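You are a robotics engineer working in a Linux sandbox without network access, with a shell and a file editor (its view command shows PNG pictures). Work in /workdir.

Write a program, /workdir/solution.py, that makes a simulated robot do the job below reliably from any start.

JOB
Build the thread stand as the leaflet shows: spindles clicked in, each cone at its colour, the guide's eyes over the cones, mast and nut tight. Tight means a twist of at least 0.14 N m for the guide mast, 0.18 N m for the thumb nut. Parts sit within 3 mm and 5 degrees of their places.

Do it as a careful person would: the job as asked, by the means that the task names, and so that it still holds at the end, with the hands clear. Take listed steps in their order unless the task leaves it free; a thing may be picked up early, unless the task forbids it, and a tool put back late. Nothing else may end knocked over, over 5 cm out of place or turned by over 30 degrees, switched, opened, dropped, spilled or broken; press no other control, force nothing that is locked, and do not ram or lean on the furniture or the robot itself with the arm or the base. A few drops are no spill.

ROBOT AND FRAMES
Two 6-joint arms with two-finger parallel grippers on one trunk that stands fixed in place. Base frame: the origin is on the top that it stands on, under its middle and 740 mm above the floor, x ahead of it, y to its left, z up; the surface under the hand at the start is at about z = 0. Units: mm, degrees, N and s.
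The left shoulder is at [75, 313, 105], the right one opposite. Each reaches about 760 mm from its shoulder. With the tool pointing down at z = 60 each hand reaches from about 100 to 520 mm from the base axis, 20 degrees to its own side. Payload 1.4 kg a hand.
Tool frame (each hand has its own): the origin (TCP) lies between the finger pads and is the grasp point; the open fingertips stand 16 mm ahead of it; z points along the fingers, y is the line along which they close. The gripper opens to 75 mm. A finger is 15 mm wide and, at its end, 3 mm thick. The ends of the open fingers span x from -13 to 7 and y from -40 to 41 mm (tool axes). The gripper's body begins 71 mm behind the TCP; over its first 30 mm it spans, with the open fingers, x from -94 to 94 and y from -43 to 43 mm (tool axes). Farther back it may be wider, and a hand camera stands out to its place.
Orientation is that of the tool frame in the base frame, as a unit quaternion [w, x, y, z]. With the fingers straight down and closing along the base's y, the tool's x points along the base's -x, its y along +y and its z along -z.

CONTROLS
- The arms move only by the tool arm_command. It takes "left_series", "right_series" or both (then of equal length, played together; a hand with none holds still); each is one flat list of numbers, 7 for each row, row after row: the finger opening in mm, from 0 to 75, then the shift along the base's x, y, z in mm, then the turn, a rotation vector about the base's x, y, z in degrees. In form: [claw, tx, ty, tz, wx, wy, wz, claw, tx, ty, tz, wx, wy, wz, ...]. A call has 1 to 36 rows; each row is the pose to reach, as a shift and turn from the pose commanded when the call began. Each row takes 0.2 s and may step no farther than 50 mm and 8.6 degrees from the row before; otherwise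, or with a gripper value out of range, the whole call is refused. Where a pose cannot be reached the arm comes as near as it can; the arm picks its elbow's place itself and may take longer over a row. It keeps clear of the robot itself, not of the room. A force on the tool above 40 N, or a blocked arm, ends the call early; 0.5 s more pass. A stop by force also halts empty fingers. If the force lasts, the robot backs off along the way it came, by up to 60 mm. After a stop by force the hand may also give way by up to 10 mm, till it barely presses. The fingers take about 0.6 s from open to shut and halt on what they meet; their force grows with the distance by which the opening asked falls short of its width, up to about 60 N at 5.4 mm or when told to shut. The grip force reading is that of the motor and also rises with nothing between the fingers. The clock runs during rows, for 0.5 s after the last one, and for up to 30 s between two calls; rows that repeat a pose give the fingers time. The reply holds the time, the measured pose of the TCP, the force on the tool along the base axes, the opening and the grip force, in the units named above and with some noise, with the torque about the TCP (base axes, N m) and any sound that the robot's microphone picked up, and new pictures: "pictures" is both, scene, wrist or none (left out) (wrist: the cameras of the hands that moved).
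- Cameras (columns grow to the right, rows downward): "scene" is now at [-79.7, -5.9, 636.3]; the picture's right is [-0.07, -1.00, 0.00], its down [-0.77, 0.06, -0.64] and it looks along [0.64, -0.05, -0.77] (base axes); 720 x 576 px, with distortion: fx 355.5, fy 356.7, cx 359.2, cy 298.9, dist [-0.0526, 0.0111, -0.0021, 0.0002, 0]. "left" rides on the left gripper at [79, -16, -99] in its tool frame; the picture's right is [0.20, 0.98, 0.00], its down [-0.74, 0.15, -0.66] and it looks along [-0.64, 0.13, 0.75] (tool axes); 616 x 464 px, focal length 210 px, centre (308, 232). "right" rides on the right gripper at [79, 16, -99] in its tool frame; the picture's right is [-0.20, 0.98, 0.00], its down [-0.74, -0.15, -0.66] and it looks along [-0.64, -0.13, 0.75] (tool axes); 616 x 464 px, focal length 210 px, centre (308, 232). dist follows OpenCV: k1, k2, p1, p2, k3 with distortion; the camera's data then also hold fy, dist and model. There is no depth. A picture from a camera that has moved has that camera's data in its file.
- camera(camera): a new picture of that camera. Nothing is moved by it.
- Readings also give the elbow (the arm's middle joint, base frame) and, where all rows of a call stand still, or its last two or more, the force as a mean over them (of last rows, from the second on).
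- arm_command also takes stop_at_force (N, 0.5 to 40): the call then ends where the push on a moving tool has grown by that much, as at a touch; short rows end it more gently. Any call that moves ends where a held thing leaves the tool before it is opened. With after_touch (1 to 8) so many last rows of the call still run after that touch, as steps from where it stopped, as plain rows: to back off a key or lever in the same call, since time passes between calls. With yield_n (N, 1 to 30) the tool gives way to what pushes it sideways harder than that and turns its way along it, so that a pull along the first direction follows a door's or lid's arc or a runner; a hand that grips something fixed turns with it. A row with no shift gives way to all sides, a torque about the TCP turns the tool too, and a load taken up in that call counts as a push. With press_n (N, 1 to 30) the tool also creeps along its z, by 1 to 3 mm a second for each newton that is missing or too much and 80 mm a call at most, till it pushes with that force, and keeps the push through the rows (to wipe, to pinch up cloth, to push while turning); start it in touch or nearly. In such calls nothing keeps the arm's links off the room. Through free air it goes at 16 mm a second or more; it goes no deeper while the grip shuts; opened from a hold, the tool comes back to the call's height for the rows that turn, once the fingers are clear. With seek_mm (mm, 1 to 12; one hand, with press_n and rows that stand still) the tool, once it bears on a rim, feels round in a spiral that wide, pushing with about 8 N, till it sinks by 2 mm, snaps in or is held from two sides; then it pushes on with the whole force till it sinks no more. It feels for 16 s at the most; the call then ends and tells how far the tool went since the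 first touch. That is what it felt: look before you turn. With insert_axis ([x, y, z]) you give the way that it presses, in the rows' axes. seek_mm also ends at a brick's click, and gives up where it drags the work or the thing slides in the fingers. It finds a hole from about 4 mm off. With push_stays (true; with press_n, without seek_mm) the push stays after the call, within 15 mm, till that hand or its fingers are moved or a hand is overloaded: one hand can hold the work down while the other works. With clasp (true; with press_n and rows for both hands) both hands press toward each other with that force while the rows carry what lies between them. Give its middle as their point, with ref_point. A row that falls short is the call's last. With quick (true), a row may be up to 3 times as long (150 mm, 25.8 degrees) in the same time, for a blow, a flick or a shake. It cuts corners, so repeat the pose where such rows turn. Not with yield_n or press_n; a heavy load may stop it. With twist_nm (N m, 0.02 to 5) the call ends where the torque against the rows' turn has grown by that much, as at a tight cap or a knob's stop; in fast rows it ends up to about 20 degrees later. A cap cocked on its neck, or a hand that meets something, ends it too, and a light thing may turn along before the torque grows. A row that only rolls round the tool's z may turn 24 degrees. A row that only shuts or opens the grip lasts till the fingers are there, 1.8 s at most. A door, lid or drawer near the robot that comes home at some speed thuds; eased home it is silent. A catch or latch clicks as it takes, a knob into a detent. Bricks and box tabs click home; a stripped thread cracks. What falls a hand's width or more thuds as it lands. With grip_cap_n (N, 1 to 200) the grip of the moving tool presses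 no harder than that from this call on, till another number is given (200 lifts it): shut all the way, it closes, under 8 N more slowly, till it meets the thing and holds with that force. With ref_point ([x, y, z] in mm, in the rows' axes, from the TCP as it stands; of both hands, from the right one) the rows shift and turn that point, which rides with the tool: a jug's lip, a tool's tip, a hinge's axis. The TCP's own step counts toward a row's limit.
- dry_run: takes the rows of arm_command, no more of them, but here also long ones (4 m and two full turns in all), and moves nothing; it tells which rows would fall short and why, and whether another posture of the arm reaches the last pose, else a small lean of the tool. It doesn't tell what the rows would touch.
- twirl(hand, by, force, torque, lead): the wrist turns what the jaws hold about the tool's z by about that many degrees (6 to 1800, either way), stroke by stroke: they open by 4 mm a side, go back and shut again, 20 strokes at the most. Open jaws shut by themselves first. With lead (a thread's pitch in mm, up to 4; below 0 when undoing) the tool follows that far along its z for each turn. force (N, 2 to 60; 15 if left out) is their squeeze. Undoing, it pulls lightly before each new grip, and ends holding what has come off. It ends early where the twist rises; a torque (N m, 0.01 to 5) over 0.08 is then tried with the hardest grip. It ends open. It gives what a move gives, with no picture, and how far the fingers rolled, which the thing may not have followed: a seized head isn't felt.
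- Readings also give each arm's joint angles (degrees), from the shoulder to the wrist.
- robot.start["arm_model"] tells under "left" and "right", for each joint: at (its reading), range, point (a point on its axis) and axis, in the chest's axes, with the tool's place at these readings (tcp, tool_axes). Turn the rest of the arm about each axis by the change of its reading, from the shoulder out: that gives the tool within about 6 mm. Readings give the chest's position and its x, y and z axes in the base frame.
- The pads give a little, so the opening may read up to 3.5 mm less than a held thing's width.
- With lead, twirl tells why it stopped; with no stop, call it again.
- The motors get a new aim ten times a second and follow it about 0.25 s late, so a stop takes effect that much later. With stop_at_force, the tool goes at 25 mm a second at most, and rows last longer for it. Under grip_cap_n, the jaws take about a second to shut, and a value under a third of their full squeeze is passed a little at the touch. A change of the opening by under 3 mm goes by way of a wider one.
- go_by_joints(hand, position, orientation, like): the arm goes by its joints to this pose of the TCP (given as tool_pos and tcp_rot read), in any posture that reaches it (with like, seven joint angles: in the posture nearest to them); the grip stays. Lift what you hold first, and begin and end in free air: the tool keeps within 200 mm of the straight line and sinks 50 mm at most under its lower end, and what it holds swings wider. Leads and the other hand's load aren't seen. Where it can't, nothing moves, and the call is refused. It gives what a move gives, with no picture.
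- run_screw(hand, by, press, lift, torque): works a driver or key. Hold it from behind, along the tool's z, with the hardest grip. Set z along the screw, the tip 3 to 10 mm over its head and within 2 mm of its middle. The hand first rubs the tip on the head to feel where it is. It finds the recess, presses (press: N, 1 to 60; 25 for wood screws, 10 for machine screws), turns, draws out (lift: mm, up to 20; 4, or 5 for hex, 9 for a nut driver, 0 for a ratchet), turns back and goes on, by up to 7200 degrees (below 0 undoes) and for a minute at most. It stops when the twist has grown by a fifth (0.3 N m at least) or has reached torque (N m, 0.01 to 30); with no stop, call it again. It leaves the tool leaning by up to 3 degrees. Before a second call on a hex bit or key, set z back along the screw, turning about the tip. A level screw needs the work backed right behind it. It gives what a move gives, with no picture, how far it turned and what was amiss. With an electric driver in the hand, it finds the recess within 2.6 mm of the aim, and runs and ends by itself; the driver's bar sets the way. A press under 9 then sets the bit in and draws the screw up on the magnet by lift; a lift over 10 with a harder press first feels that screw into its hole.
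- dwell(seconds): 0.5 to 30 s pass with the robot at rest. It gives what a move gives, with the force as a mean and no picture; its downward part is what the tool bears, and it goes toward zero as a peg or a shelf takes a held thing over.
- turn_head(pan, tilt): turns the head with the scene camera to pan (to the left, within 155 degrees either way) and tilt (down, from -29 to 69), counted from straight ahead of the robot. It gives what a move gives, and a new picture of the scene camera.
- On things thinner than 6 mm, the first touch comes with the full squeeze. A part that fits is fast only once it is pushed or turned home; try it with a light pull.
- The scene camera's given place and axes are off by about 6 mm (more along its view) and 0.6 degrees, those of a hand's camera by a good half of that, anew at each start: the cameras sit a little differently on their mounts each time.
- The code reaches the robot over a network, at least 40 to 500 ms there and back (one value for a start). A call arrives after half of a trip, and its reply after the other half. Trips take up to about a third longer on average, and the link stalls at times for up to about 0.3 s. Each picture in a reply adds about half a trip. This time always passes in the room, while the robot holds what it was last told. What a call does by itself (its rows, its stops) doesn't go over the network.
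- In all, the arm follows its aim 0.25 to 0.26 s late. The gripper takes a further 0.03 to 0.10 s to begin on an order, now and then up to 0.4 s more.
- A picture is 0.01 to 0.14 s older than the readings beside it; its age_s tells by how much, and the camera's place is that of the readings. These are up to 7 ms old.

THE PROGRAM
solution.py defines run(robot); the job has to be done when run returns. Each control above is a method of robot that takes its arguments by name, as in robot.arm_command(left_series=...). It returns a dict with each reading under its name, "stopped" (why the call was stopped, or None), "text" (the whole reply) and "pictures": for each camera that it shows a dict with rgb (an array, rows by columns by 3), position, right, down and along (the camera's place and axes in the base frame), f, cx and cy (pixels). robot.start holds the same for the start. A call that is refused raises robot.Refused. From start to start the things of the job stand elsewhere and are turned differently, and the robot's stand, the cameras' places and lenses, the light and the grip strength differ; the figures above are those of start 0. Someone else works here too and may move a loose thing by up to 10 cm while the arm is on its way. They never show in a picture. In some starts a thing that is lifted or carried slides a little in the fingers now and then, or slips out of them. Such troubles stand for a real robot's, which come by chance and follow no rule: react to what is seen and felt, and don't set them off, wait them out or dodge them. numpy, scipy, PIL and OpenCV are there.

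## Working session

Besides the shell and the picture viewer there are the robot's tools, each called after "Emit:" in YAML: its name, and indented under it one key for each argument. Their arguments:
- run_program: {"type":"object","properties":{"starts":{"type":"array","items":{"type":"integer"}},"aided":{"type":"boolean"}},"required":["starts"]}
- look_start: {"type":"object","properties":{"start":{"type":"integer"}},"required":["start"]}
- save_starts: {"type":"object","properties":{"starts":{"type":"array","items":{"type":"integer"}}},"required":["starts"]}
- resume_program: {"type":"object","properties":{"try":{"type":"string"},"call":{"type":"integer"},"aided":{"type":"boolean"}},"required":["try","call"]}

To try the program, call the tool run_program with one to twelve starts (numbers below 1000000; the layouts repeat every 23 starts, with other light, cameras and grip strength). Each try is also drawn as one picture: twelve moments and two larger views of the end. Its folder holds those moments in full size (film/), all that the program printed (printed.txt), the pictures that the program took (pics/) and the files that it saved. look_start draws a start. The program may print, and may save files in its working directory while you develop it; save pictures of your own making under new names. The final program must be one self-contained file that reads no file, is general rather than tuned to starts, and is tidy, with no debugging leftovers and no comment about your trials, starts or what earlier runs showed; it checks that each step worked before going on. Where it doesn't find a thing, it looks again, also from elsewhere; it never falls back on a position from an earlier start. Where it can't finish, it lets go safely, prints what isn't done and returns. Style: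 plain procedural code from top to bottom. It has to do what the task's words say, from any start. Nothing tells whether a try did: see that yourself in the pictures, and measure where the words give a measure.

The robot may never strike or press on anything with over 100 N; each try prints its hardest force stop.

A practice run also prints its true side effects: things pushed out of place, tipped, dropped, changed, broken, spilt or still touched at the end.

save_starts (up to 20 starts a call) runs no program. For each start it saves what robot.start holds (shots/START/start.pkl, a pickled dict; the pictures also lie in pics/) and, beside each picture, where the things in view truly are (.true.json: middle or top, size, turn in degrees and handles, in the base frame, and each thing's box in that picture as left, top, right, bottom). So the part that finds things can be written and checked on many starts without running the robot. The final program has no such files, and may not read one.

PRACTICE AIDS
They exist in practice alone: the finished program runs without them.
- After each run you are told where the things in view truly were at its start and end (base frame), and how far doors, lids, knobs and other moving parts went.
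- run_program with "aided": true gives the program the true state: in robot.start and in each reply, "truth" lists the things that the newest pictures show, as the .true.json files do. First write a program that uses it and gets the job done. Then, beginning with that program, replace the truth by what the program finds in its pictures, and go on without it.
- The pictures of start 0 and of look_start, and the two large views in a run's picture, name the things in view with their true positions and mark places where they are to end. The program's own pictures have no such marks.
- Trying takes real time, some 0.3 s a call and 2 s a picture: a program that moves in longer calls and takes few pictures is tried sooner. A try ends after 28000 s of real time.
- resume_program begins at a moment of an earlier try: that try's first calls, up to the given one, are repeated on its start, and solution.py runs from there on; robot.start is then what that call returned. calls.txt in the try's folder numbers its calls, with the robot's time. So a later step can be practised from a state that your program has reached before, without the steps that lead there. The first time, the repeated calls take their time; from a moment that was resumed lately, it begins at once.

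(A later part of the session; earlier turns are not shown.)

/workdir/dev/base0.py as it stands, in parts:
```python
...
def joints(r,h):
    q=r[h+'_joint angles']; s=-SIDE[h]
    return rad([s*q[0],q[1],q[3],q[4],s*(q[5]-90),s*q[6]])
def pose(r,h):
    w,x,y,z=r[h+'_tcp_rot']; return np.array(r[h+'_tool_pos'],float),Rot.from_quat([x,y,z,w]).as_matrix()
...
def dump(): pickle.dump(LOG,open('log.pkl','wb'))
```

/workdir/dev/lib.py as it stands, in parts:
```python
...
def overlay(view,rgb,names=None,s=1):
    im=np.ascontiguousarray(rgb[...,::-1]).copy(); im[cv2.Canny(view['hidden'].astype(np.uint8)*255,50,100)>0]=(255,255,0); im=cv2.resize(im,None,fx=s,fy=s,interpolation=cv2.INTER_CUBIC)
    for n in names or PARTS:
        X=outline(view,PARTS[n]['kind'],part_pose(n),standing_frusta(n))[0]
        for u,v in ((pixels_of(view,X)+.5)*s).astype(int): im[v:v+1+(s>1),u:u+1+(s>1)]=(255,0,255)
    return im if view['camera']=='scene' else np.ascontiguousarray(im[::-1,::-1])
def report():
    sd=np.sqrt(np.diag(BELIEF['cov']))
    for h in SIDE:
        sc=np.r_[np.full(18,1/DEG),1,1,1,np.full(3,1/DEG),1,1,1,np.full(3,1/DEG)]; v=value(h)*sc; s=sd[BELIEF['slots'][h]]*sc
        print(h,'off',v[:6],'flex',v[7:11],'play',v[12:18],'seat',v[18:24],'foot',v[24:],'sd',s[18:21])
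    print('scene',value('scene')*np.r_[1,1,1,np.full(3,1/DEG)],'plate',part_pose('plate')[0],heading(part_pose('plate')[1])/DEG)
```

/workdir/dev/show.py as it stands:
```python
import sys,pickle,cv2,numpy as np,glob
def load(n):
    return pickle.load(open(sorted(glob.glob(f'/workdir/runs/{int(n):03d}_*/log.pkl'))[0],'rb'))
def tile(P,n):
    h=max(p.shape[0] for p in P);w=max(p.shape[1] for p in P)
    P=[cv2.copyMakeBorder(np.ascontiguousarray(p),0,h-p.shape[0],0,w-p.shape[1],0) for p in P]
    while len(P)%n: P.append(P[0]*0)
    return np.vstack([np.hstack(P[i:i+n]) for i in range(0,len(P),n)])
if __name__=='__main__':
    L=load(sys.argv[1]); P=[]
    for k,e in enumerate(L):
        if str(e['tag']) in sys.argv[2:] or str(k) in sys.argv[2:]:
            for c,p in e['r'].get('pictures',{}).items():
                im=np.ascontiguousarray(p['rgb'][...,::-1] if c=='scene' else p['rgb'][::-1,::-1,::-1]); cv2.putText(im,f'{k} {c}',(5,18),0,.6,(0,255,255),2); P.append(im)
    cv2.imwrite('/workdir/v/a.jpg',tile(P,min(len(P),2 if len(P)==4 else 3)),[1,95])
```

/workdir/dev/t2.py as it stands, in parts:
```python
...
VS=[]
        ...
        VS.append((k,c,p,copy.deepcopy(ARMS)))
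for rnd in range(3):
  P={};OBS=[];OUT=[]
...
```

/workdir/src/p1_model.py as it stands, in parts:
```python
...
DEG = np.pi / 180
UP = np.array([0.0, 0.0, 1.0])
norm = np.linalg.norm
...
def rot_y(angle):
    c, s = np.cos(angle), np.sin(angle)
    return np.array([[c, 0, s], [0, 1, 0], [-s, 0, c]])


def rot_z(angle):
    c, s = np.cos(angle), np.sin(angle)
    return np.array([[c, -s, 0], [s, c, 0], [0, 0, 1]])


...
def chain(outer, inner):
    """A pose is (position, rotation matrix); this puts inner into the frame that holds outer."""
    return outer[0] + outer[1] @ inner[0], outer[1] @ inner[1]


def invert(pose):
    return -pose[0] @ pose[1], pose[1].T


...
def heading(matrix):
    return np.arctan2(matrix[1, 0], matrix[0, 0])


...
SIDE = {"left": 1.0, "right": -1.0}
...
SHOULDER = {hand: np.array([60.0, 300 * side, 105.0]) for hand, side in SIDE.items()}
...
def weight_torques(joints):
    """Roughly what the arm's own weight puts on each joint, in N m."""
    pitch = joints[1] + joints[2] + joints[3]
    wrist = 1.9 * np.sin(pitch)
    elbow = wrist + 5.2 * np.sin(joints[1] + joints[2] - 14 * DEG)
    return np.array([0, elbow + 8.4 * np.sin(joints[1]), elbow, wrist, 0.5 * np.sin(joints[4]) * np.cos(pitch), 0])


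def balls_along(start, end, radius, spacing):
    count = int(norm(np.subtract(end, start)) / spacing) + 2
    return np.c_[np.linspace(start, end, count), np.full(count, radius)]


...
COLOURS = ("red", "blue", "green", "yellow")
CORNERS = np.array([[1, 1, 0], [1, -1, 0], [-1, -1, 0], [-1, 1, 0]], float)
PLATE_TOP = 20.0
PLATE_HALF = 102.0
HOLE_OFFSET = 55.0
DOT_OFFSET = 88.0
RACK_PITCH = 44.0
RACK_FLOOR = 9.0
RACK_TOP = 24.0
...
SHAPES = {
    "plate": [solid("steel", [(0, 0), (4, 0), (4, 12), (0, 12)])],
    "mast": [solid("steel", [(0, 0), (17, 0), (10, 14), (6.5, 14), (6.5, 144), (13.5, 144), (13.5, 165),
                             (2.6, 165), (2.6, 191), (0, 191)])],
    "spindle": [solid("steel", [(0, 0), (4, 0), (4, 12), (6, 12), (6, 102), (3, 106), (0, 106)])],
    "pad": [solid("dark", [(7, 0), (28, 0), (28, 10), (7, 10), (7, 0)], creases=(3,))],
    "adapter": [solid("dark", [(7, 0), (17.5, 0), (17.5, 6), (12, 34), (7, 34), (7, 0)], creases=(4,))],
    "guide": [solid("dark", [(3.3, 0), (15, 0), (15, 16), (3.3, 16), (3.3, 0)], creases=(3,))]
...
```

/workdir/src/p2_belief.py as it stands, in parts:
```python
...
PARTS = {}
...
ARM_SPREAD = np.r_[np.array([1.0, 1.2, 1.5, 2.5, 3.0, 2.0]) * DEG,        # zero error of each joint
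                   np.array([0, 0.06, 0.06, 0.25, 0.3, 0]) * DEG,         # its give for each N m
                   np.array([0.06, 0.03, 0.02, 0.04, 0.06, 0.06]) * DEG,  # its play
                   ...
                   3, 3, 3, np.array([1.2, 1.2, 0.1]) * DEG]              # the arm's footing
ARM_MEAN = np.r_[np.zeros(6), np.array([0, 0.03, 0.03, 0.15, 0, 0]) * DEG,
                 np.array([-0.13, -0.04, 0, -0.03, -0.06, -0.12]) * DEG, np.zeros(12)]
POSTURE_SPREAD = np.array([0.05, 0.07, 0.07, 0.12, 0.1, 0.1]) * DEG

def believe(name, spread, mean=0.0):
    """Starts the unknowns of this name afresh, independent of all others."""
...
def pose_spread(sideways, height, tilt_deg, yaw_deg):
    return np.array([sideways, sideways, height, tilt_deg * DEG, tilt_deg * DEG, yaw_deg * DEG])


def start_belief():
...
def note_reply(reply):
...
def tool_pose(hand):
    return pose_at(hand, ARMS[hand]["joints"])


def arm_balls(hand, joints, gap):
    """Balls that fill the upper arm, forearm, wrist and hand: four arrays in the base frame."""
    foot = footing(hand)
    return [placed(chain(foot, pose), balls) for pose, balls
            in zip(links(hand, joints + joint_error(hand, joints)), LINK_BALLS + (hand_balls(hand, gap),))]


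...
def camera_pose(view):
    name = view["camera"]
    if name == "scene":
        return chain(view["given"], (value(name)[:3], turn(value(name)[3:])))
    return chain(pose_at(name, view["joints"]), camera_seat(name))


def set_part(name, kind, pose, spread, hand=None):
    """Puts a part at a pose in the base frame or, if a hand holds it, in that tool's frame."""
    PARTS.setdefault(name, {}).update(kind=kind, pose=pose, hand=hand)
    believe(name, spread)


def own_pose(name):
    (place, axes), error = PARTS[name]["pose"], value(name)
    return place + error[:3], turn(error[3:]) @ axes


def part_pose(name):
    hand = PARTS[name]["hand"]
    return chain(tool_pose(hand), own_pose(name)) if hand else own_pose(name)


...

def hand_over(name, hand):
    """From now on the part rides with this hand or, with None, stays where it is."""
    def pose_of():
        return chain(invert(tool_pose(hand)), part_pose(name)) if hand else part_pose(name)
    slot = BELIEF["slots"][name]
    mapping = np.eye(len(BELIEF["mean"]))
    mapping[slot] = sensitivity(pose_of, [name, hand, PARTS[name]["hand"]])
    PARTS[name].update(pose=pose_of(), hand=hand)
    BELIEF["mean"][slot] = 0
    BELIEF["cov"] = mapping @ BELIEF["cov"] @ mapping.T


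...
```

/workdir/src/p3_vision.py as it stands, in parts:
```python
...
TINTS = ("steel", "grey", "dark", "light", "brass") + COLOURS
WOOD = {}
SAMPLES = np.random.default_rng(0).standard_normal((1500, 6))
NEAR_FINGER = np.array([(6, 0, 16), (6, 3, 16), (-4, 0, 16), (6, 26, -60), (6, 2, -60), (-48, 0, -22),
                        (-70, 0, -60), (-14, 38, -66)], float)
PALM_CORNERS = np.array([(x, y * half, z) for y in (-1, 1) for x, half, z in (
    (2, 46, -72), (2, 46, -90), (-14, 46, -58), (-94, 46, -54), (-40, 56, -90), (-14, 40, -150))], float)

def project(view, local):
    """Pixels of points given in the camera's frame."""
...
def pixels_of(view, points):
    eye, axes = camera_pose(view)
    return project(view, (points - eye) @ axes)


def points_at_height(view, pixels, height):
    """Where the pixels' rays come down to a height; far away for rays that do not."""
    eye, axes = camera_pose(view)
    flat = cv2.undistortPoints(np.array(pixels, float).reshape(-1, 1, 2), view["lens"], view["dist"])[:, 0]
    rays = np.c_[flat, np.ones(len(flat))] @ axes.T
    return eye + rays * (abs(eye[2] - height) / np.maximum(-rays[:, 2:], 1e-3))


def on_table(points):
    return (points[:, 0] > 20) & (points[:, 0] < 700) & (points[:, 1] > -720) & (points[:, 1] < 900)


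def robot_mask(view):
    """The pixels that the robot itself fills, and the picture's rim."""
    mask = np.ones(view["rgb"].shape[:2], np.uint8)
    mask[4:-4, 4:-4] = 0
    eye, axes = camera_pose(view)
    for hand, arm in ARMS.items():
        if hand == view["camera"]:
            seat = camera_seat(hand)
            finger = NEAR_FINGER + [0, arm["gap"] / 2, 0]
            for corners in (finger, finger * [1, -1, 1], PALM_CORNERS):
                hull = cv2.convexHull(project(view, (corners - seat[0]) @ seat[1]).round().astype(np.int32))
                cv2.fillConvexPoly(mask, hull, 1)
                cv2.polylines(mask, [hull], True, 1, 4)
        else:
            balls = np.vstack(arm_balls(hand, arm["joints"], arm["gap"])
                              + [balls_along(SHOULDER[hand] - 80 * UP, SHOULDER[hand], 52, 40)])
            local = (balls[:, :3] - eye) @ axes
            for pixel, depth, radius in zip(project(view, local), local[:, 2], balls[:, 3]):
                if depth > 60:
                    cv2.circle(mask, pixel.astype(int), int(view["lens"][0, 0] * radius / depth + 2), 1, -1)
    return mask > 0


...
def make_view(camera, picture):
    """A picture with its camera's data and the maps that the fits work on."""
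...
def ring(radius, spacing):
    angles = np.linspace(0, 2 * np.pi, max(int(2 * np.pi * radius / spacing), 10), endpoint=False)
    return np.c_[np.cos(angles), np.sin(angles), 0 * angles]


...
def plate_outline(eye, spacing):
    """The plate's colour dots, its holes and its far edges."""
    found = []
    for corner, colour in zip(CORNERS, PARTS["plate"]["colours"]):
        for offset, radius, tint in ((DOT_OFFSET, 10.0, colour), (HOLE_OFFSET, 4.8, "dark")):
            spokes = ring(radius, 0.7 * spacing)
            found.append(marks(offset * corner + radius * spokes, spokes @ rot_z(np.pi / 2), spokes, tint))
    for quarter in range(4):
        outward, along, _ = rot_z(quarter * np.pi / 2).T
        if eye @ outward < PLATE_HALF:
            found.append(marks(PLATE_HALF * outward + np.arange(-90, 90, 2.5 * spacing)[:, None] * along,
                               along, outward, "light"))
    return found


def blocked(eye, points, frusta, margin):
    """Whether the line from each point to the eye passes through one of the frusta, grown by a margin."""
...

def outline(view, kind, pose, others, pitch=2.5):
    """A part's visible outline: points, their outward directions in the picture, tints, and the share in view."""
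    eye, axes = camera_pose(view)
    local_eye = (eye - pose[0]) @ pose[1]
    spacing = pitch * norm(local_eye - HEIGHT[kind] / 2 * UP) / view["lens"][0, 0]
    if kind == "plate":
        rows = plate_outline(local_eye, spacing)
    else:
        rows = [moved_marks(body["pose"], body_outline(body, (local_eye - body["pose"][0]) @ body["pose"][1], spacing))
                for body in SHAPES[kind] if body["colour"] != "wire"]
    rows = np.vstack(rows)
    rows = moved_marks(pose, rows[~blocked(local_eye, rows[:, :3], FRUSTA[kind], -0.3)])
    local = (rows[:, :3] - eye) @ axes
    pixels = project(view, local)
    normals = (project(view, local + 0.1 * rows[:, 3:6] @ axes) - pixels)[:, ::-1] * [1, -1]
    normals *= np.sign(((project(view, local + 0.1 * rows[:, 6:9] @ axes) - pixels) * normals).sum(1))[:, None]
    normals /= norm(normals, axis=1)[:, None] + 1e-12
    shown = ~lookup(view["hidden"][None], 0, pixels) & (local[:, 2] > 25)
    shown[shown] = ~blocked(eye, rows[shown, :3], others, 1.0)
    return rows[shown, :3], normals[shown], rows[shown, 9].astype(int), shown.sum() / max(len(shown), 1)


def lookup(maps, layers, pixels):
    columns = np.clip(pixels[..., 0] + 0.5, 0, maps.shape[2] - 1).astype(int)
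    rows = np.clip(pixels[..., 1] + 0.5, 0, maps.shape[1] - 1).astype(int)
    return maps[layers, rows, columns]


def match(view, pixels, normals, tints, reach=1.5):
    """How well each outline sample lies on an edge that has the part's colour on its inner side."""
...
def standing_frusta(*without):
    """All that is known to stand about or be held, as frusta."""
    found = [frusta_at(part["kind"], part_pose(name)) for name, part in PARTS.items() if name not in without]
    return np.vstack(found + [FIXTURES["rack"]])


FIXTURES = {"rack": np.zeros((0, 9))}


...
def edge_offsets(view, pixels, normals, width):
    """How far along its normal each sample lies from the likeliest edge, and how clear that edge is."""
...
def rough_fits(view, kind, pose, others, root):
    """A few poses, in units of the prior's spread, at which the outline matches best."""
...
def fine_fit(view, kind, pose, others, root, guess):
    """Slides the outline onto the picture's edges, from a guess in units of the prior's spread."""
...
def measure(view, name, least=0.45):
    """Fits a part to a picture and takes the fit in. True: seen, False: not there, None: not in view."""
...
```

View /workdir/v/a.jpg

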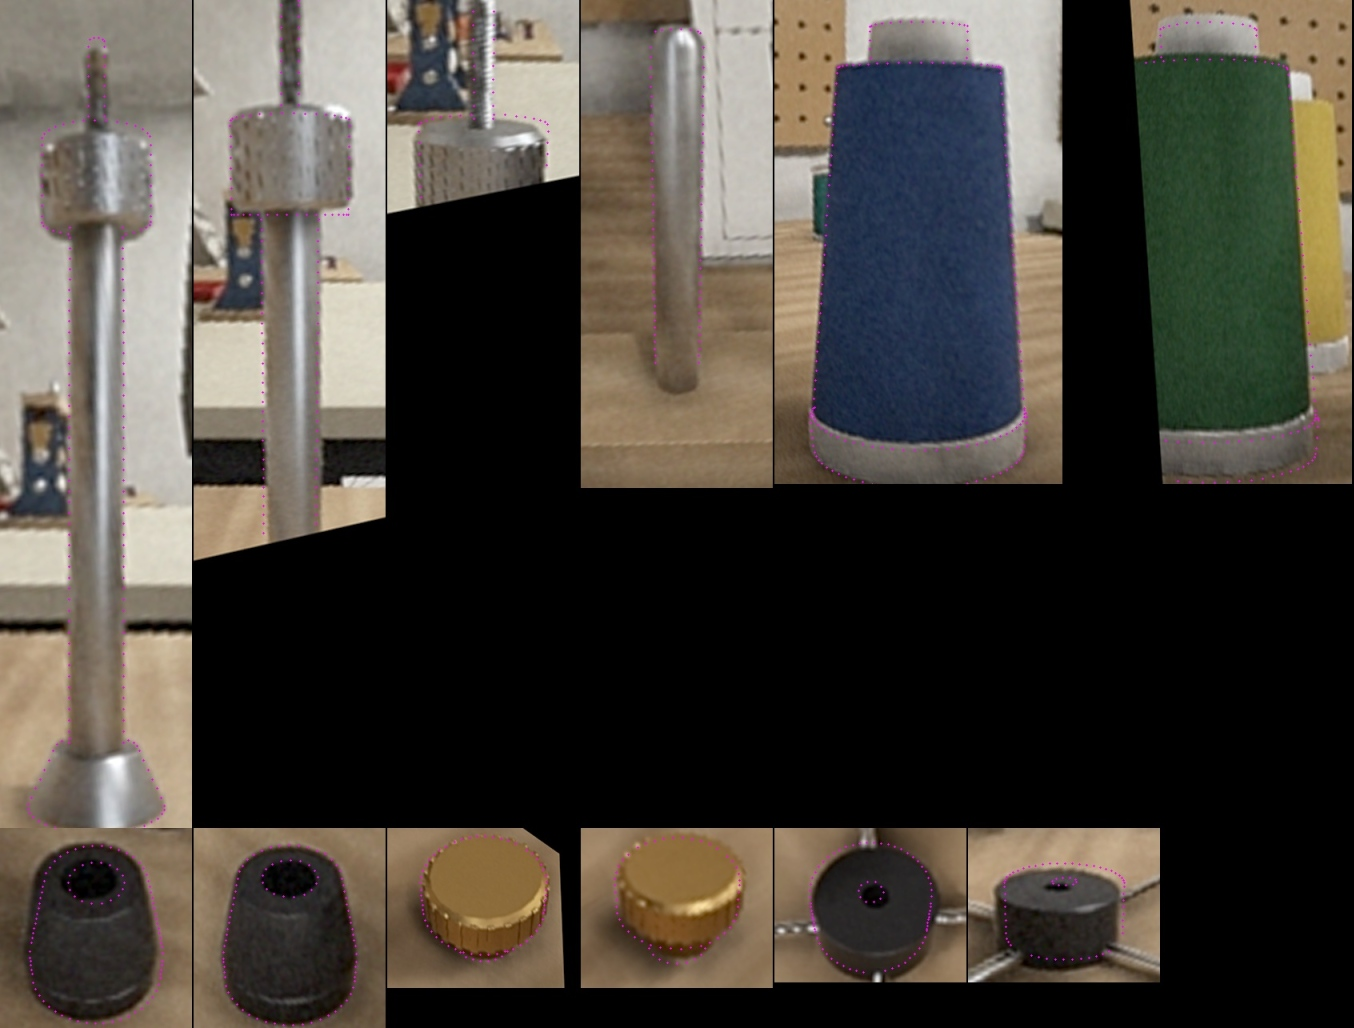

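```bash
cd /workdir/dev; cat > t4.py <<'EOF'
s2=open('t2.py').read()
exec(s2.split('for rnd in')[0])
for n,p in (('mast',[242.1,-431,0]),('nut',[241,-308,0]),('plate',[352.3,50.9,19.5])): set_part(n,n,(np.array(p,float),np.eye(3)),pose_spread(1,1,1,1))
believe('left',ARM_SPREAD,ARM_MEAN+np.r_[np.array([-1.11,.5,.55,.9,-3.55,1.54])*DEG,np.zeros(12),1.4,4.6,1.1,np.array([-.27,-.2,-.22])*DEG,4,-4.2,-6.6,np.array([-.25,-1.89,0])*DEG])
believe('right',ARM_SPREAD,ARM_MEAN+np.r_[np.array([-.76,.87,0,1.35,-3,.13])*DEG,np.zeros(12),-.4,.4,10.6,np.array([.6,-.08,-.04])*DEG,4,-1.6,-4.7,np.array([.14,-1.61,0])*DEG])
OB=[]
for k,c,p,A in VS:
    ARMS.update(copy.deepcopy(A)); v=make_view(c,p); o=[]
    for n in PARTS:
        kind=PARTS[n]['kind'];pose=part_pose(n);ot=standing_frusta(n); d=norm(pose[0]-camera_pose(v)[0])
        if c!='scene' and d>520 or kind in('mast','spindle'): continue
        root=np.diag(pose_spread(2+d/100,2+d/200,.7,.7))
        f=max(filter(None,[fine_fit(v,kind,pose,ot,root,g) for g in rough_fits(v,kind,pose,ot,root)]),key=lambda f:f['snug']+f['score'],default=None)
        if f and f['snug']>.7 and f['score']>.6 and (f['share']>.6 or kind=='plate'):
            X,N,T,_=outline(v,kind,f['pose'],ot); px=pixels_of(v,X); of,cl=edge_offsets(v,px,N,1.5); m=(cl>.6)&(abs(of)<2)
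            o.append((n,((X-f['pose'][0])@f['pose'][1])[m],(px+N*of[:,None])[m],N[m],T[m]))
    if o: OB.append((k,{a:v.get(a) for a in('camera','given','joints','lens','dist')},copy.deepcopy(ARMS),o))
m0=BELIEF['mean'].copy(); SL=BELIEF['slots']; idx=np.r_[SL['scene'],SL['left'],SL['right'],SL['plate'][[0,1,2,5]],SL['nut'][:2]]
sig=np.r_[4,4,9,.01,.01,.01,ARM_SPREAD*2,ARM_SPREAD*2,5,5,3,.02,3,3]
def run(es):
  def f(x,raw=False):
    BELIEF['mean'][:]=m0; BELIEF['mean'][idx]+=x[:len(idx)]*sig; ex=x[len(idx):]*es; out=[];R=[]
    for k,v,A,o in OB:
        ARMS.update(A); v=dict(v); v['lens']=v['lens'].copy()
        if v['camera']!='scene':
            e=ex[0:4] if v['camera']=='left' else ex[4:8]; v['lens'][:2,:2]*=1+e[0]/100; v['lens'][:2,2]+=e[1:3]; v['dist']=np.array([e[3]/100,0,0,0]); v['joints']=v['joints']*(1+(ex[11:17] if v['camera']=='left' else ex[17:23])*DEG)
        eye,ax=camera_pose(v)
        for n,X,E,N,T in o:
            p,Rp=own_pose(n)
            if n=='plate':
                X=X.copy(); X[T>=5]+=np.sign(X[T>=5])*[ex[8],ex[8],0]; X[T==2]+=np.sign(X[T==2])*[ex[9],ex[9],0]; X[T==3]*=1+ex[10]/100
            r=((project(v,(X@Rp.T+p-eye)@ax)-E)*N).sum(1); out.append(r/np.sqrt(.2+.0025*len(r)*4)); R.append((k,n,np.linalg.lstsq(np.c_[N,np.ones(len(N))],r,rcond=.05)[0]))
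    return R if raw else np.concatenate(out+[x])
  s=least_squares(f,np.zeros(len(idx)+23),loss='soft_l1',max_nfev=5); print(round(s.cost),s.x[len(idx):]*es); R=f(s.x,True); report(); return R
run(np.r_[np.zeros(8),1,1,1,np.zeros(12)]);R=run(np.r_[np.ones(11),np.zeros(12)]); run(np.ones(23))
print([(k,n,r.round(1).tolist()) for k,n,r in R if norm(r[:2])>1.1],len(R)); print(np.median([norm(r[:2]) for k,n,r in R]))
EOF
time python3 t4.py
```

```text
2780 [ 0.   -0.    0.   -0.    0.    0.    0.    0.    1.3   1.02  2.71  0.    0.    0.    0.    0.    0.    0.    0.    0.    0.    0.    0.  ]
left off [-1.32  0.49  0.61  0.65 -3.73  1.48] flex [0.07 0.   0.53 2.09] play [-0.16 -0.03 -0.   -0.02 -0.08 -0.08] seat [ 2.89  1.14  2.55 -0.37 -0.24 -0.37] foot [ 3.67 -4.02 -0.4  -0.24 -1.74 -0.  ] sd [2. 2. 6.]
right off [-0.81 -0.29  0.61  1.12 -3.21  0.05] flex [ 0.08 -0.    0.32  0.83] play [-0.09 -0.05  0.01  0.   -0.03 -0.08] seat [ 0.22 -1.75  9.23  0.4  -0.13 -0.15] foot [ 6.67 -2.94 -2.86 -0.17 -1.08 -0.  ] sd [2. 2. 6.]
scene [ -2.76   2.26 -10.29  -0.15   0.34   0.39] plate [353.82  50.12  17.02] -0.0283852957792064
2758 [-0.14 -0.31 -0.53 -0.06 -0.03 -0.17  0.1  -0.09  1.28  0.99  2.69  0.    0.    0.    0.    0.    0.    0.    0.    0.    0.    0.    0.  ]
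left off [-1.31  0.45  0.68  0.54 -3.73  1.5 ] flex [0.08 0.01 0.55 2.22] play [-0.16 -0.03 -0.01 -0.02 -0.08 -0.08] seat [ 2.67  0.83  3.42 -0.26 -0.27 -0.38] foot [ 3.64 -4.03  0.44 -0.21 -1.72 -0.  ] sd [2. 2. 6.]
right off [-0.84 -0.26  0.58  1.14 -3.22  0.03] flex [ 0.07 -0.    0.28  0.68] play [-0.09 -0.05  0.01  0.   -0.03 -0.08] seat [ 0.12 -1.5   9.18  0.39 -0.14 -0.15] foot [ 6.64 -2.82 -3.23 -0.19 -1.07 -0.  ] sd [2. 2. 6.]
scene [ -2.78   2.33 -10.27  -0.14   0.34   0.39] plate [353.85  50.14  17.  ] -0.028373566602467853
2681 [-0.28 -0.37 -0.95 -0.08 -0.06 -0.12  0.04 -0.1   1.28  0.99  2.69  0.02  0.04 -0.18 -0.3  -1.47 -0.08 -0.06 -1.24  0.24 -0.    0.02  0.04]
left off [-1.32  0.5   0.9   1.02 -3.73  1.47] flex [ 0.05  0.02  0.46 -0.67] play [-0.15 -0.03 -0.   -0.02 -0.07 -0.06] seat [ 2.88  0.1   4.59 -0.17 -0.28 -0.39] foot [ 3.72 -4.36  0.67 -0.2  -1.72 -0.  ] sd [2. 2. 6.]
right off [-0.79 -1.23  0.6   1.56 -3.19  0.01] flex [ 0.27 -0.18  0.33  0.73] play [-0.08 -0.06  0.01 -0.   -0.03 -0.09] seat [ 0.09 -1.    8.93  0.4  -0.12 -0.13] foot [ 6.24 -3.07 -5.23 -0.15 -1.09 -0.  ] sd [2. 2. 6.]
scene [ -2.77   2.06 -10.35  -0.16   0.34   0.39] plate [353.86  50.17  16.96] -0.03187273200753567
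[(6, 'plate', [-2.0, -0.5, -0.2]), (6, 'pad6', [-1.7, -0.3, 0.1]), (6, 'green11', [-2.5, -0.8, 0.4]), (16, 'pad0', [0.7, 1.2, -0.1]), (27, 'pad0', [-1.4, 1.2, 0.2]), (27, 'adapter1', [-1.1, -0.0, 0.2]), (34, 'adapter1', [-1.0, -0.6, -0.1]), (34, 'adapter10', [-1.1, -0.8, 0.0]), (58, 'pad6', [0.9, -0.6, 0.4]), (59, 'plate', [-0.7, 0.9, -0.4]), (74, 'adapter7', [1.3, -0.2, 0.0])] 242
0.35518907149677714
real	0m56.680s
user	1m8.388s
sys	0m0.576s
```

```bash
cd /workdir/dev
python3 - <<'EOF'
s=open('../src/p1_model.py').read()
s=s.replace("PLATE_TOP = 20.0","PLATE_TOP = 17.0").replace("PLATE_HALF = 102.0","PLATE_HALF = 104.8").replace("HOLE_OFFSET = 55.0","HOLE_OFFSET = 56.0").replace("DOT_OFFSET = 88.0","DOT_OFFSET = 89.3")
s=s.replace("(6.5, 14), (6.5, 144), (13.5, 144), (13.5, 165),\n                             (2.6, 165), (2.6, 191)","(7, 14), (7, 145), (14, 145), (14, 164), (12.5, 165),\n                             (2.5, 165), (2.5, 191)")
s=s.replace("(6, 102), (3, 106)","(6, 101), (5, 104), (2.5, 106)").replace("[(7, 0), (28, 0), (28, 10), (7, 10), (7, 0)]","[(6.6, 0), (27.8, 0), (27.8, 10), (6.6, 10), (6.6, 0)]").replace("[(7, 0), (17.5, 0), (17.5, 6), (12, 34), (7, 34), (7, 0)]","[(6.6, 0), (17.5, 0), (17.5, 6), (12.3, 34), (6.6, 34), (6.6, 0)]")
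s=s.replace("(4, 0), (4, 12), (0, 12)])],\n    \"mast\"","(4, 0), (4, 13), (0, 13)])],\n    \"mast\"")
s=s.replace('''    return np.array([0, elbow + 8.4 * np.sin(joints[1]), elbow, wrist, 0.5 * np.sin(joints[4]) * np.cos(pitch), 0])''','''    aside = np.sin(joints[4]) * np.cos(pitch)
    return np.array([0, elbow + 8.4 * np.sin(joints[1]), elbow, wrist, 0.2 * aside + 0.2 * np.tanh(4 * aside), 0])''')
open('../src/p1_model.py','w').write(s)
s=open('../src/p2_belief.py').read()
s=s.replace("np.array([0, 0.06, 0.06, 0.25, 0.3, 0]) * DEG,  ","np.array([0, 0.04, 0.04, 0.20, 0.6, 0]) * DEG,  ").replace("np.array([0, 0.03, 0.03, 0.15, 0, 0]) * DEG","np.array([0, 0.06, 0.02, 0.35, 1.2, 0]) * DEG").replace("[0.05, 0.07, 0.07, 0.12, 0.1, 0.1]","[0.08, 0.1, 0.1, 0.2, 0.2, 0.15]").replace("-0.06, -0.12]","-0.06, -0.09]")
s=s.replace('''spread, hand=None):
    """Puts a part at a pose in the base frame or, if a hand holds it, in that tool's frame."""
    PARTS.setdefault(name, {}).update(kind=kind, pose=pose, hand=hand)''','''spread, holder=None):
    """Puts a part at a pose in the base frame, or in the frame of the hand or the plate that holds it."""
    PARTS.setdefault(name, {}).update(kind=kind, pose=pose, holder=holder)''')
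s=s.replace('''def part_pose(name):
    hand = PARTS[name]["hand"]
    return chain(tool_pose(hand), own_pose(name)) if hand else own_pose(name)
''','''def frame_of(holder):
    if holder is None:
        return np.zeros(3), np.eye(3)
    return tool_pose(holder) if holder in SIDE else part_pose(holder)


def part_pose(name):
    return chain(frame_of(PARTS[name]["holder"]), own_pose(name))
''')
s=s.replace('''def hand_over(name, hand):
    """From now on the part rides with this hand or, with None, stays where it is."""
    def pose_of():
        return chain(invert(tool_pose(hand)), part_pose(name)) if hand else part_pose(name)''','''def hand_over(name, holder):
    """From now on the part rides with this hand or the plate or, with None, stays where it is."""
    def pose_of():
        return chain(invert(frame_of(holder)), part_pose(name))''').replace('[name, hand, PARTS[name]["hand"]]','[name, holder, PARTS[name]["holder"]]').replace("pose=pose_of(), hand=hand","pose=pose_of(), holder=holder")
open('../src/p2_belief.py','w').write(s)
s=open('../src/p3_vision.py').read()
s=s.replace('PARTS[name]["hand"]','PARTS[name]["holder"]').replace('(DOT_OFFSET, 10.0, colour), (HOLE_OFFSET, 4.8','(DOT_OFFSET, 10.3, colour), (HOLE_OFFSET, 4.9')
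s=s.replace('''def outline(view, kind, pose, others, pitch=2.5):
    """A part's visible outline: points, their outward directions in the picture, tints, and the share in view."""
''','''def whole_outline(view, kind, pose, pitch):
    """A part's outline, sampled every few pixels: points, their outward directions in the picture, and tints."""
''').replace('''    shown = ~lookup(view["hidden"][None], 0, pixels) & (local[:, 2] > 25)
    shown[shown] = ~blocked(eye, rows[shown, :3], others, 1.0)
    return rows[shown, :3], normals[shown], rows[shown, 9].astype(int), shown.sum() / max(len(shown), 1)
''','''    return rows[:, :3], normals, rows[:, 9].astype(int)


def outline(view, kind, pose, others, pitch=2.5):
    """That much of an outline as nothing hides, and what share of the whole it is."""
    eye, axes = camera_pose(view)
    points, normals, tints = whole_outline(view, kind, pose, pitch)
    local = (points - eye) @ axes
    shown = ~lookup(view["hidden"][None], 0, project(view, local)) & (local[:, 2] > 25)
    shown[shown] = ~blocked(eye, points[shown], others, 1.0)
    return points[shown], normals[shown], tints[shown], shown.sum() / max(len(shown), 1)
''')
s=s.replace('''    return np.vstack(found + [FIXTURES["rack"]])


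FIXTURES = {"rack": np.zeros((0, 9))}
''','''    return np.vstack(found + [POSTS] + [[[*place[:2], 0, *UP, RACK_TOP, 16, 16]] for place in RACK_HOLES])
''').replace('WOOD = {}\n','''WOOD = {}
RACK_HOLES = []
POSTS = np.array([[0, 0, 0, *UP, 90, 52, 40], [0, 0, 60, -0.28, 0, 0.96, 300, 24, 24]]
                 + [[*SHOULDER[hand][:2], 0, *UP, 135, 46, 46] for hand in SIDE]
                 + [[SHOULDER[hand][0], SHOULDER[hand][1] + aside, 0, *UP, 4, 50, 50] for hand in SIDE for aside in (-70, 70)])
''').replace('''            balls = np.vstack(arm_balls(hand, arm["joints"], arm["gap"])
                              + [balls_along(SHOULDER[hand] - 80 * UP, SHOULDER[hand], 52, 40)])''','''            balls = np.vstack(arm_balls(hand, arm["joints"], arm["gap"]))''')
open('../src/p3_vision.py','w').write(s)
EOF
cat > ../src/p4_search.py <<'EOF'
# ------------------------------------------------------------------ finding things on the table

BOXES = {}
TABLE_GRID = np.mgrid[30:690:3, -710:890:3, 0:1].reshape(3, -1).T.astype(float)
KEY_SPOT = {"pad": (10, "dark"), "adapter": (17, "dark"), "guide": (12, "dark"), "nut": (18, "brass"),
            "mast": (165, "grey"), "spindle": (100, "grey"), **{colour: (50, colour) for colour in COLOURS}}
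LEAST_SCORE = {"pad": 0.5, "adapter": 0.45, "guide": 0.45, "nut": 0.38, "mast": 0.42, "spindle": 0.42,
               **{colour: 0.4 for colour in COLOURS}}
PART_KINDS = {**{colour: colour for colour in COLOURS}, "guide": "guide",
              **{f"{kind} {k}": kind for kind in ("pad", "adapter") for k in range(4)}, "nut": "nut", "mast": "mast",
              **{f"spindle {k}": "spindle" for k in range(4)}}


def find_plate(view):
    """Finds the square of four colour dots, and so the plate and which colour belongs where."""
    dots = []
    for colour in COLOURS:
        _, _, stats, centres = cv2.connectedComponentsWithStats(np.uint8(view["tints"][TINTS.index(colour)] > 0.5))
        places = points_at_height(view, centres, PLATE_TOP)
        dots.append(places[(stats[:, 4] > 12) & (stats[:, 4] < 220) & on_table(places)])
    best = None
    for choice in np.ndindex(*map(len, dots)):
        places = np.array([dot[index] for dot, index in zip(dots, choice)])
        spokes = (places - places.mean(0)) @ [1, 1j, 0]
        axes = rot_z(np.angle(-np.sum(spokes ** 4)) / 4)
        misses = norm((places - places.mean(0)) @ axes - DOT_OFFSET * CORNERS[:, None], axis=2)
        if best is None or misses.min(1).max() < best[0]:
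            best = misses.min(1).max(), (places.mean(0), axes), [COLOURS[index] for index in misses.argmin(1)]
    if best is None or best[0] > 9:
        return False
    set_part("plate", "plate", best[1], pose_spread(12, 0.7, 0.05, 2))
    PARTS["plate"]["colours"] = best[2]
    return bool(measure(view, "plate"))


def find_leaflet(view):
    """Notes the leaflet's foot line behind the plate, so that the hands keep off it."""
    centre = part_pose("plate")[0]
    grid = np.mgrid[125:500:4, -150:151:10, 0:1].T[0] + [*centre[:2], 0]
    paper = lookup(view["tints"], TINTS.index("grey"), pixels_of(view, grid))
    runs = np.lib.stride_tricks.sliding_window_view(paper, 8, axis=1).min(2) > 0.4
    feet = grid[np.arange(len(grid)), runs.argmax(1)][runs.any(1)]
    if len(feet) > 15:
        slope = np.median((feet[8:, 0] - feet[:-8, 0]) / (feet[8:, 1] - feet[:-8, 1]))
        foot = np.array([np.median(feet[:, 0] - slope * (feet[:, 1] - centre[1])), centre[1], 0])
        axes = rot_z(-np.arctan(slope)) @ rot_y(12 * DEG)
        BOXES["leaflet"] = (foot + axes @ [20, 0, 150], axes), np.array([22.0, 250.0, 160.0])


def unexplained(view, *without):
    """The pixels that neither the robot nor a known part fills."""
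    mask = np.uint8(view["hidden"])
    eye, axes = camera_pose(view)
    spokes = ring(1, 0.4)
    for row in standing_frusta(*without):
        rim = spokes[:, :2] @ np.linalg.svd(row[None, 3:6])[2][1:]
        local = (row[:3] + np.vstack([rim * row[7], rim * row[8] + row[3:6] * row[6]]) - eye) @ axes
        if local[:, 2].min() > 20:
            hull = cv2.convexHull(project(view, local).round().astype(np.int32))
            cv2.fillConvexPoly(mask, hull, 1)
            cv2.polylines(mask, [hull], True, 1, 3)
    return mask == 0


def scores_at(view, kind, places, axes, free):
    """How well the part's outline matches at each of many places; hidden stretches count a little against it."""
    scores = np.zeros(len(places))
    cells = np.floor(places[:, :2] / (70 if view["camera"] == "scene" else 25)) @ [1000, 1]
    for cell in np.unique(cells):
        group = np.nonzero(cells == cell)[0]
        middle = places[group].mean(0)
        points, normals, tints = whole_outline(view, kind, (middle, axes), 2.5)
        if kind == "spindle" and axes[2, 2] > 0.9:
            above = points[:, 2] > RACK_TOP + 10
            points, normals, tints = points[above], normals[above], tints[above]
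        pixels = pixels_of(view, points + (places[group] - middle)[:, None])
        shown = lookup(free[None], 0, pixels)
        scores[group] = (match(view, pixels, normals, tints) * shown).sum(1) / (0.75 * shown.sum(1) + 0.25 * len(points) + 1)
    return scores


def likely_places(view, kind, places, axes, free):
    """Those places at which the part's most telling spot would show the right colour."""
    height, tint = KEY_SPOT[kind]
    shade = cv2.dilate(view["tints"][TINTS.index(tint)] * free, np.ones((5, 5), np.uint8))
    return places[lookup(shade[None], 0, pixels_of(view, places + height * axes[:, 2])) > 0.35]


def find_upright(view, kind, free):
    """The best score and pose of such a part standing anywhere on the table."""
    places = likely_places(view, kind, TABLE_GRID, np.eye(3), free)
    best = 0.0, None
    for yaw in np.arange(0, 90, 3) * DEG if kind == "guide" else [0.0]:
        scores = scores_at(view, kind, places, rot_z(yaw), free)
        if len(scores) and scores.max() > best[0]:
            best = scores.max(), (places[scores.argmax()], rot_z(yaw))
    return best


def find_rack(view, free):
    """The best score and the places of four spindles in a row."""
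    places = likely_places(view, "spindle", TABLE_GRID + RACK_FLOOR * UP, np.eye(3), free)
    scores = scores_at(view, "spindle", places, np.eye(3), free)
    order = np.argsort(-scores)[:400]
    places, scores, best = places[order], scores[order], (0.0, None)
    for first, last in zip(*np.nonzero(np.triu(abs(norm(places[:, None] - places, axis=2) - 3 * RACK_PITCH) < 5))):
        row = np.linspace(places[first], places[last], 4)
        found = np.where(norm(row[:, None] - places, axis=2) < 3.5, scores, 0).max(1)
        if (found.mean() + found.min()) / 2 > best[0]:
            best = (found.mean() + found.min()) / 2, row
    return best


def note_rack(row):
    RACK_HOLES[:] = row
    along = row[-1] - row[0]
    middle = np.array([*row.mean(0)[:2], RACK_TOP / 2])
    BOXES["rack"] = (middle, rot_z(np.arctan2(along[1], along[0]))), np.array([2 * RACK_PITCH + 3, 21, RACK_TOP / 2])


def find_missing(view):
    """Looks through a picture for each part whose place is not known."""
    for name, kind in PART_KINDS.items():
        if name not in PARTS and kind != "spindle":
            score, pose = find_upright(view, kind, unexplained(view))
            if score > LEAST_SCORE[kind]:
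                set_part(name, kind, pose, pose_spread(12, 0.1, 0.1, 3 if kind == "guide" else 0.1))
                PARTS[name]["score"] = score
                if not measure(view, name, 0.4):
                    del PARTS[name]
    if not RACK_HOLES:
        score, row = find_rack(view, unexplained(view))
        if score > 0.3:
            note_rack(row)
            for k, place in enumerate(row):
                set_part(f"spindle {k}", "spindle", (place, np.eye(3)), pose_spread(8, 0.2, 0.5, 0.1))
                PARTS[f"spindle {k}"]["score"] = score
                measure(view, f"spindle {k}", 0.35)


EOF
cat > t5.py <<'EOF'
exec(open('lib.py').read())
P=[];LAY={}
for i in list(range(24))+[27,29]:
    d=pickle.load(open(f'../shots/{i}/start.pkl','rb')); start_belief(); RACK_HOLES.clear(); BOXES.clear(); note_reply(d); t0=time.time()
    v=make_view('scene',d['pictures']['scene'])
    if not find_plate(v): print(i,'no plate'); continue
    find_leaflet(v); find_missing(v); T=json.load(open(f'../shots/{i}/pics/000_scene.true.json'))['things']; o=[]
    for k in ('pad','adapter','guide','nut','mast','spindle')+COLOURS:
        sc=[PARTS[n]['score'] for n in PARTS if PARTS[n]['kind']==k]
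        if k in COLOURS and sc and sc[0]>.55: continue
        o.append(f"{k[:3]}{len(sc)}:{min(sc,default=0)*100:.0f}/{100*(find_rack(v,unexplained(v))[0] if k=='spindle' else find_upright(v,k,unexplained(v))[0] if k!='guide' else 0):.0f}")
    print(i,part_pose('plate')[0][:2].round(),round(heading(part_pose('plate')[1])/DEG),(BOXES['leaflet'][0][0]-part_pose('plate')[0])[0].round(),*o,round(time.time()-t0))
    LAY[i]=({n:(PARTS[n]['kind'],part_pose(n)) for n in PARTS},dict(BOXES),list(RACK_HOLES))
    if i in (4,9,19,22): P.append(overlay(v,d['pictures']['scene']['rgb'])[130:480])
cv2.imwrite('../v/a.jpg',tile(P,2),[1,95]); pickle.dump(LAY,open('lay.pkl','wb'))
EOF
python3 t5.py
```

```text
0 [358.  51.] 0 306.0 pad4:76/49 ada4:81/40 gui1:73/0 nut1:70/34 mas0:0/34 spi4:49/41 blu1:53/14 yel0:0/14 10
1 [359.  48.] 0 277.0 pad4:68/41 ada4:80/41 gui1:78/0 nut1:72/28 mas0:0/37 spi4:58/44 yel1:50/15 9
2 [304. 106.] 0 321.0 pad3:76/34 ada2:69/38 gui1:69/0 nut1:71/23 mas0:0/35 spi4:42/17 yel1:46/15 11
3 [356.  51.] 0 320.0 pad4:66/30 ada4:81/42 gui1:69/0 nut1:78/53 mas0:0/38 spi4:49/16 yel0:0/14 11
4 [308. 298.] 0 320.0 pad2:68/26 ada1:69/34 gui1:77/0 nut1:84/29 mas1:43/40 spi4:54/52 8
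5 [350.  58.] 1 304.0 pad4:72/36 ada3:75/42 gui1:64/0 nut1:72/22 mas0:0/39 spi4:50/39 yel1:44/15 9
6 [254. 161.] 1 282.0 pad3:54/18 ada3:61/32 gui1:76/0 nut1:74/26 mas1:63/40 spi0:0/20 8
7 [357. -52.] 0 309.0 pad3:69/30 ada3:79/35 gui1:66/0 nut1:54/25 mas0:0/35 spi4:41/38 blu1:49/14 yel1:42/14 9
8 [342. -48.] 0 286.0 pad2:72/33 ada4:51/44 gui1:76/0 nut1:58/52 mas0:0/35 spi0:0/16 blu0:0/17 yel0:0/13 8
9 [353. -52.] 0 299.0 pad4:65/27 ada3:82/46 gui1:73/0 nut0:0/27 mas1:73/32 spi4:43/16 yel1:52/14 8
10 [355. -45.] 0 305.0 pad2:72/25 ada4:64/37 gui1:72/0 nut1:72/28 mas0:0/32 spi4:41/36 red0:0/14 blu1:41/14 yel0:0/20 7
11 [355. -41.] 0 307.0 pad3:75/34 ada4:84/45 gui1:60/0 nut1:76/29 mas1:68/33 spi4:47/37 red0:0/13 blu0:0/14 yel0:0/14 9
12 [307.  -6.] -1 288.0 pad4:67/31 ada2:76/42 gui1:65/0 nut1:70/55 mas0:0/35 spi4:43/18 red1:40/13 blu0:0/14 gre1:53/13 yel0:0/29 10
13 [253. 301.] 0 316.0 pad2:81/29 ada3:56/34 gui1:74/0 nut1:64/31 mas1:65/40 spi4:58/52 9
14 [357.  52.] 0 282.0 pad3:78/30 ada4:62/44 gui1:69/0 nut1:65/26 mas0:0/35 spi4:40/16 yel1:52/15 8
15 [307. 255.] 0 315.0 pad3:76/30 ada1:80/34 gui1:74/0 nut1:59/28 mas1:56/43 spi4:57/53 11
16 [353. -46.] 0 317.0 pad4:74/26 ada3:78/37 gui1:68/0 nut1:67/25 mas0:0/35 spi0:0/18 red1:52/13 yel0:0/13 9
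17 [349. 105.] 0 317.0 pad3:79/32 ada3:74/45 gui1:78/0 nut1:79/27 mas1:55/37 spi4:49/42 10
18 [351. -52.] 0 303.0 pad3:74/26 ada4:76/45 gui1:63/0 nut1:73/47 mas0:0/35 spi4:41/35 blu1:54/13 yel0:0/32 8
19 [310. 199.] 0 312.0 pad3:64/47 ada4:56/45 gui1:74/0 nut1:82/22 mas1:59/33 spi4:43/16 9
20 [306. 199.] 0 313.0 pad3:56/30 ada3:62/37 gui1:74/0 nut1:69/27 mas1:60/35 spi4:44/42 8
21 [353. -56.] 0 312.0 pad4:73/23 ada4:73/37 gui1:76/0 nut0:0/28 mas1:67/33 spi4:51/39 blu0:0/14 yel0:0/14 9
22 [356. 150.] 0 320.0 pad4:64/37 ada4:73/38 gui1:77/0 nut1:72/26 mas1:54/36 spi4:44/40 9
23 [357.  48.] 0 308.0 pad4:76/29 ada4:83/42 gui1:75/0 nut1:70/27 mas0:0/34 spi4:51/36 yel0:0/14 10
27 [311. 299.] 0 320.0 pad3:51/28 ada0:0/39 gui1:72/0 nut1:83/26 mas1:42/41 spi4:57/51 7
29 [257. 153.] 0 282.0 pad3:60/24 ada4:46/36 gui1:67/0 nut1:76/26 mas1:61/38 spi4:53/38 9
```

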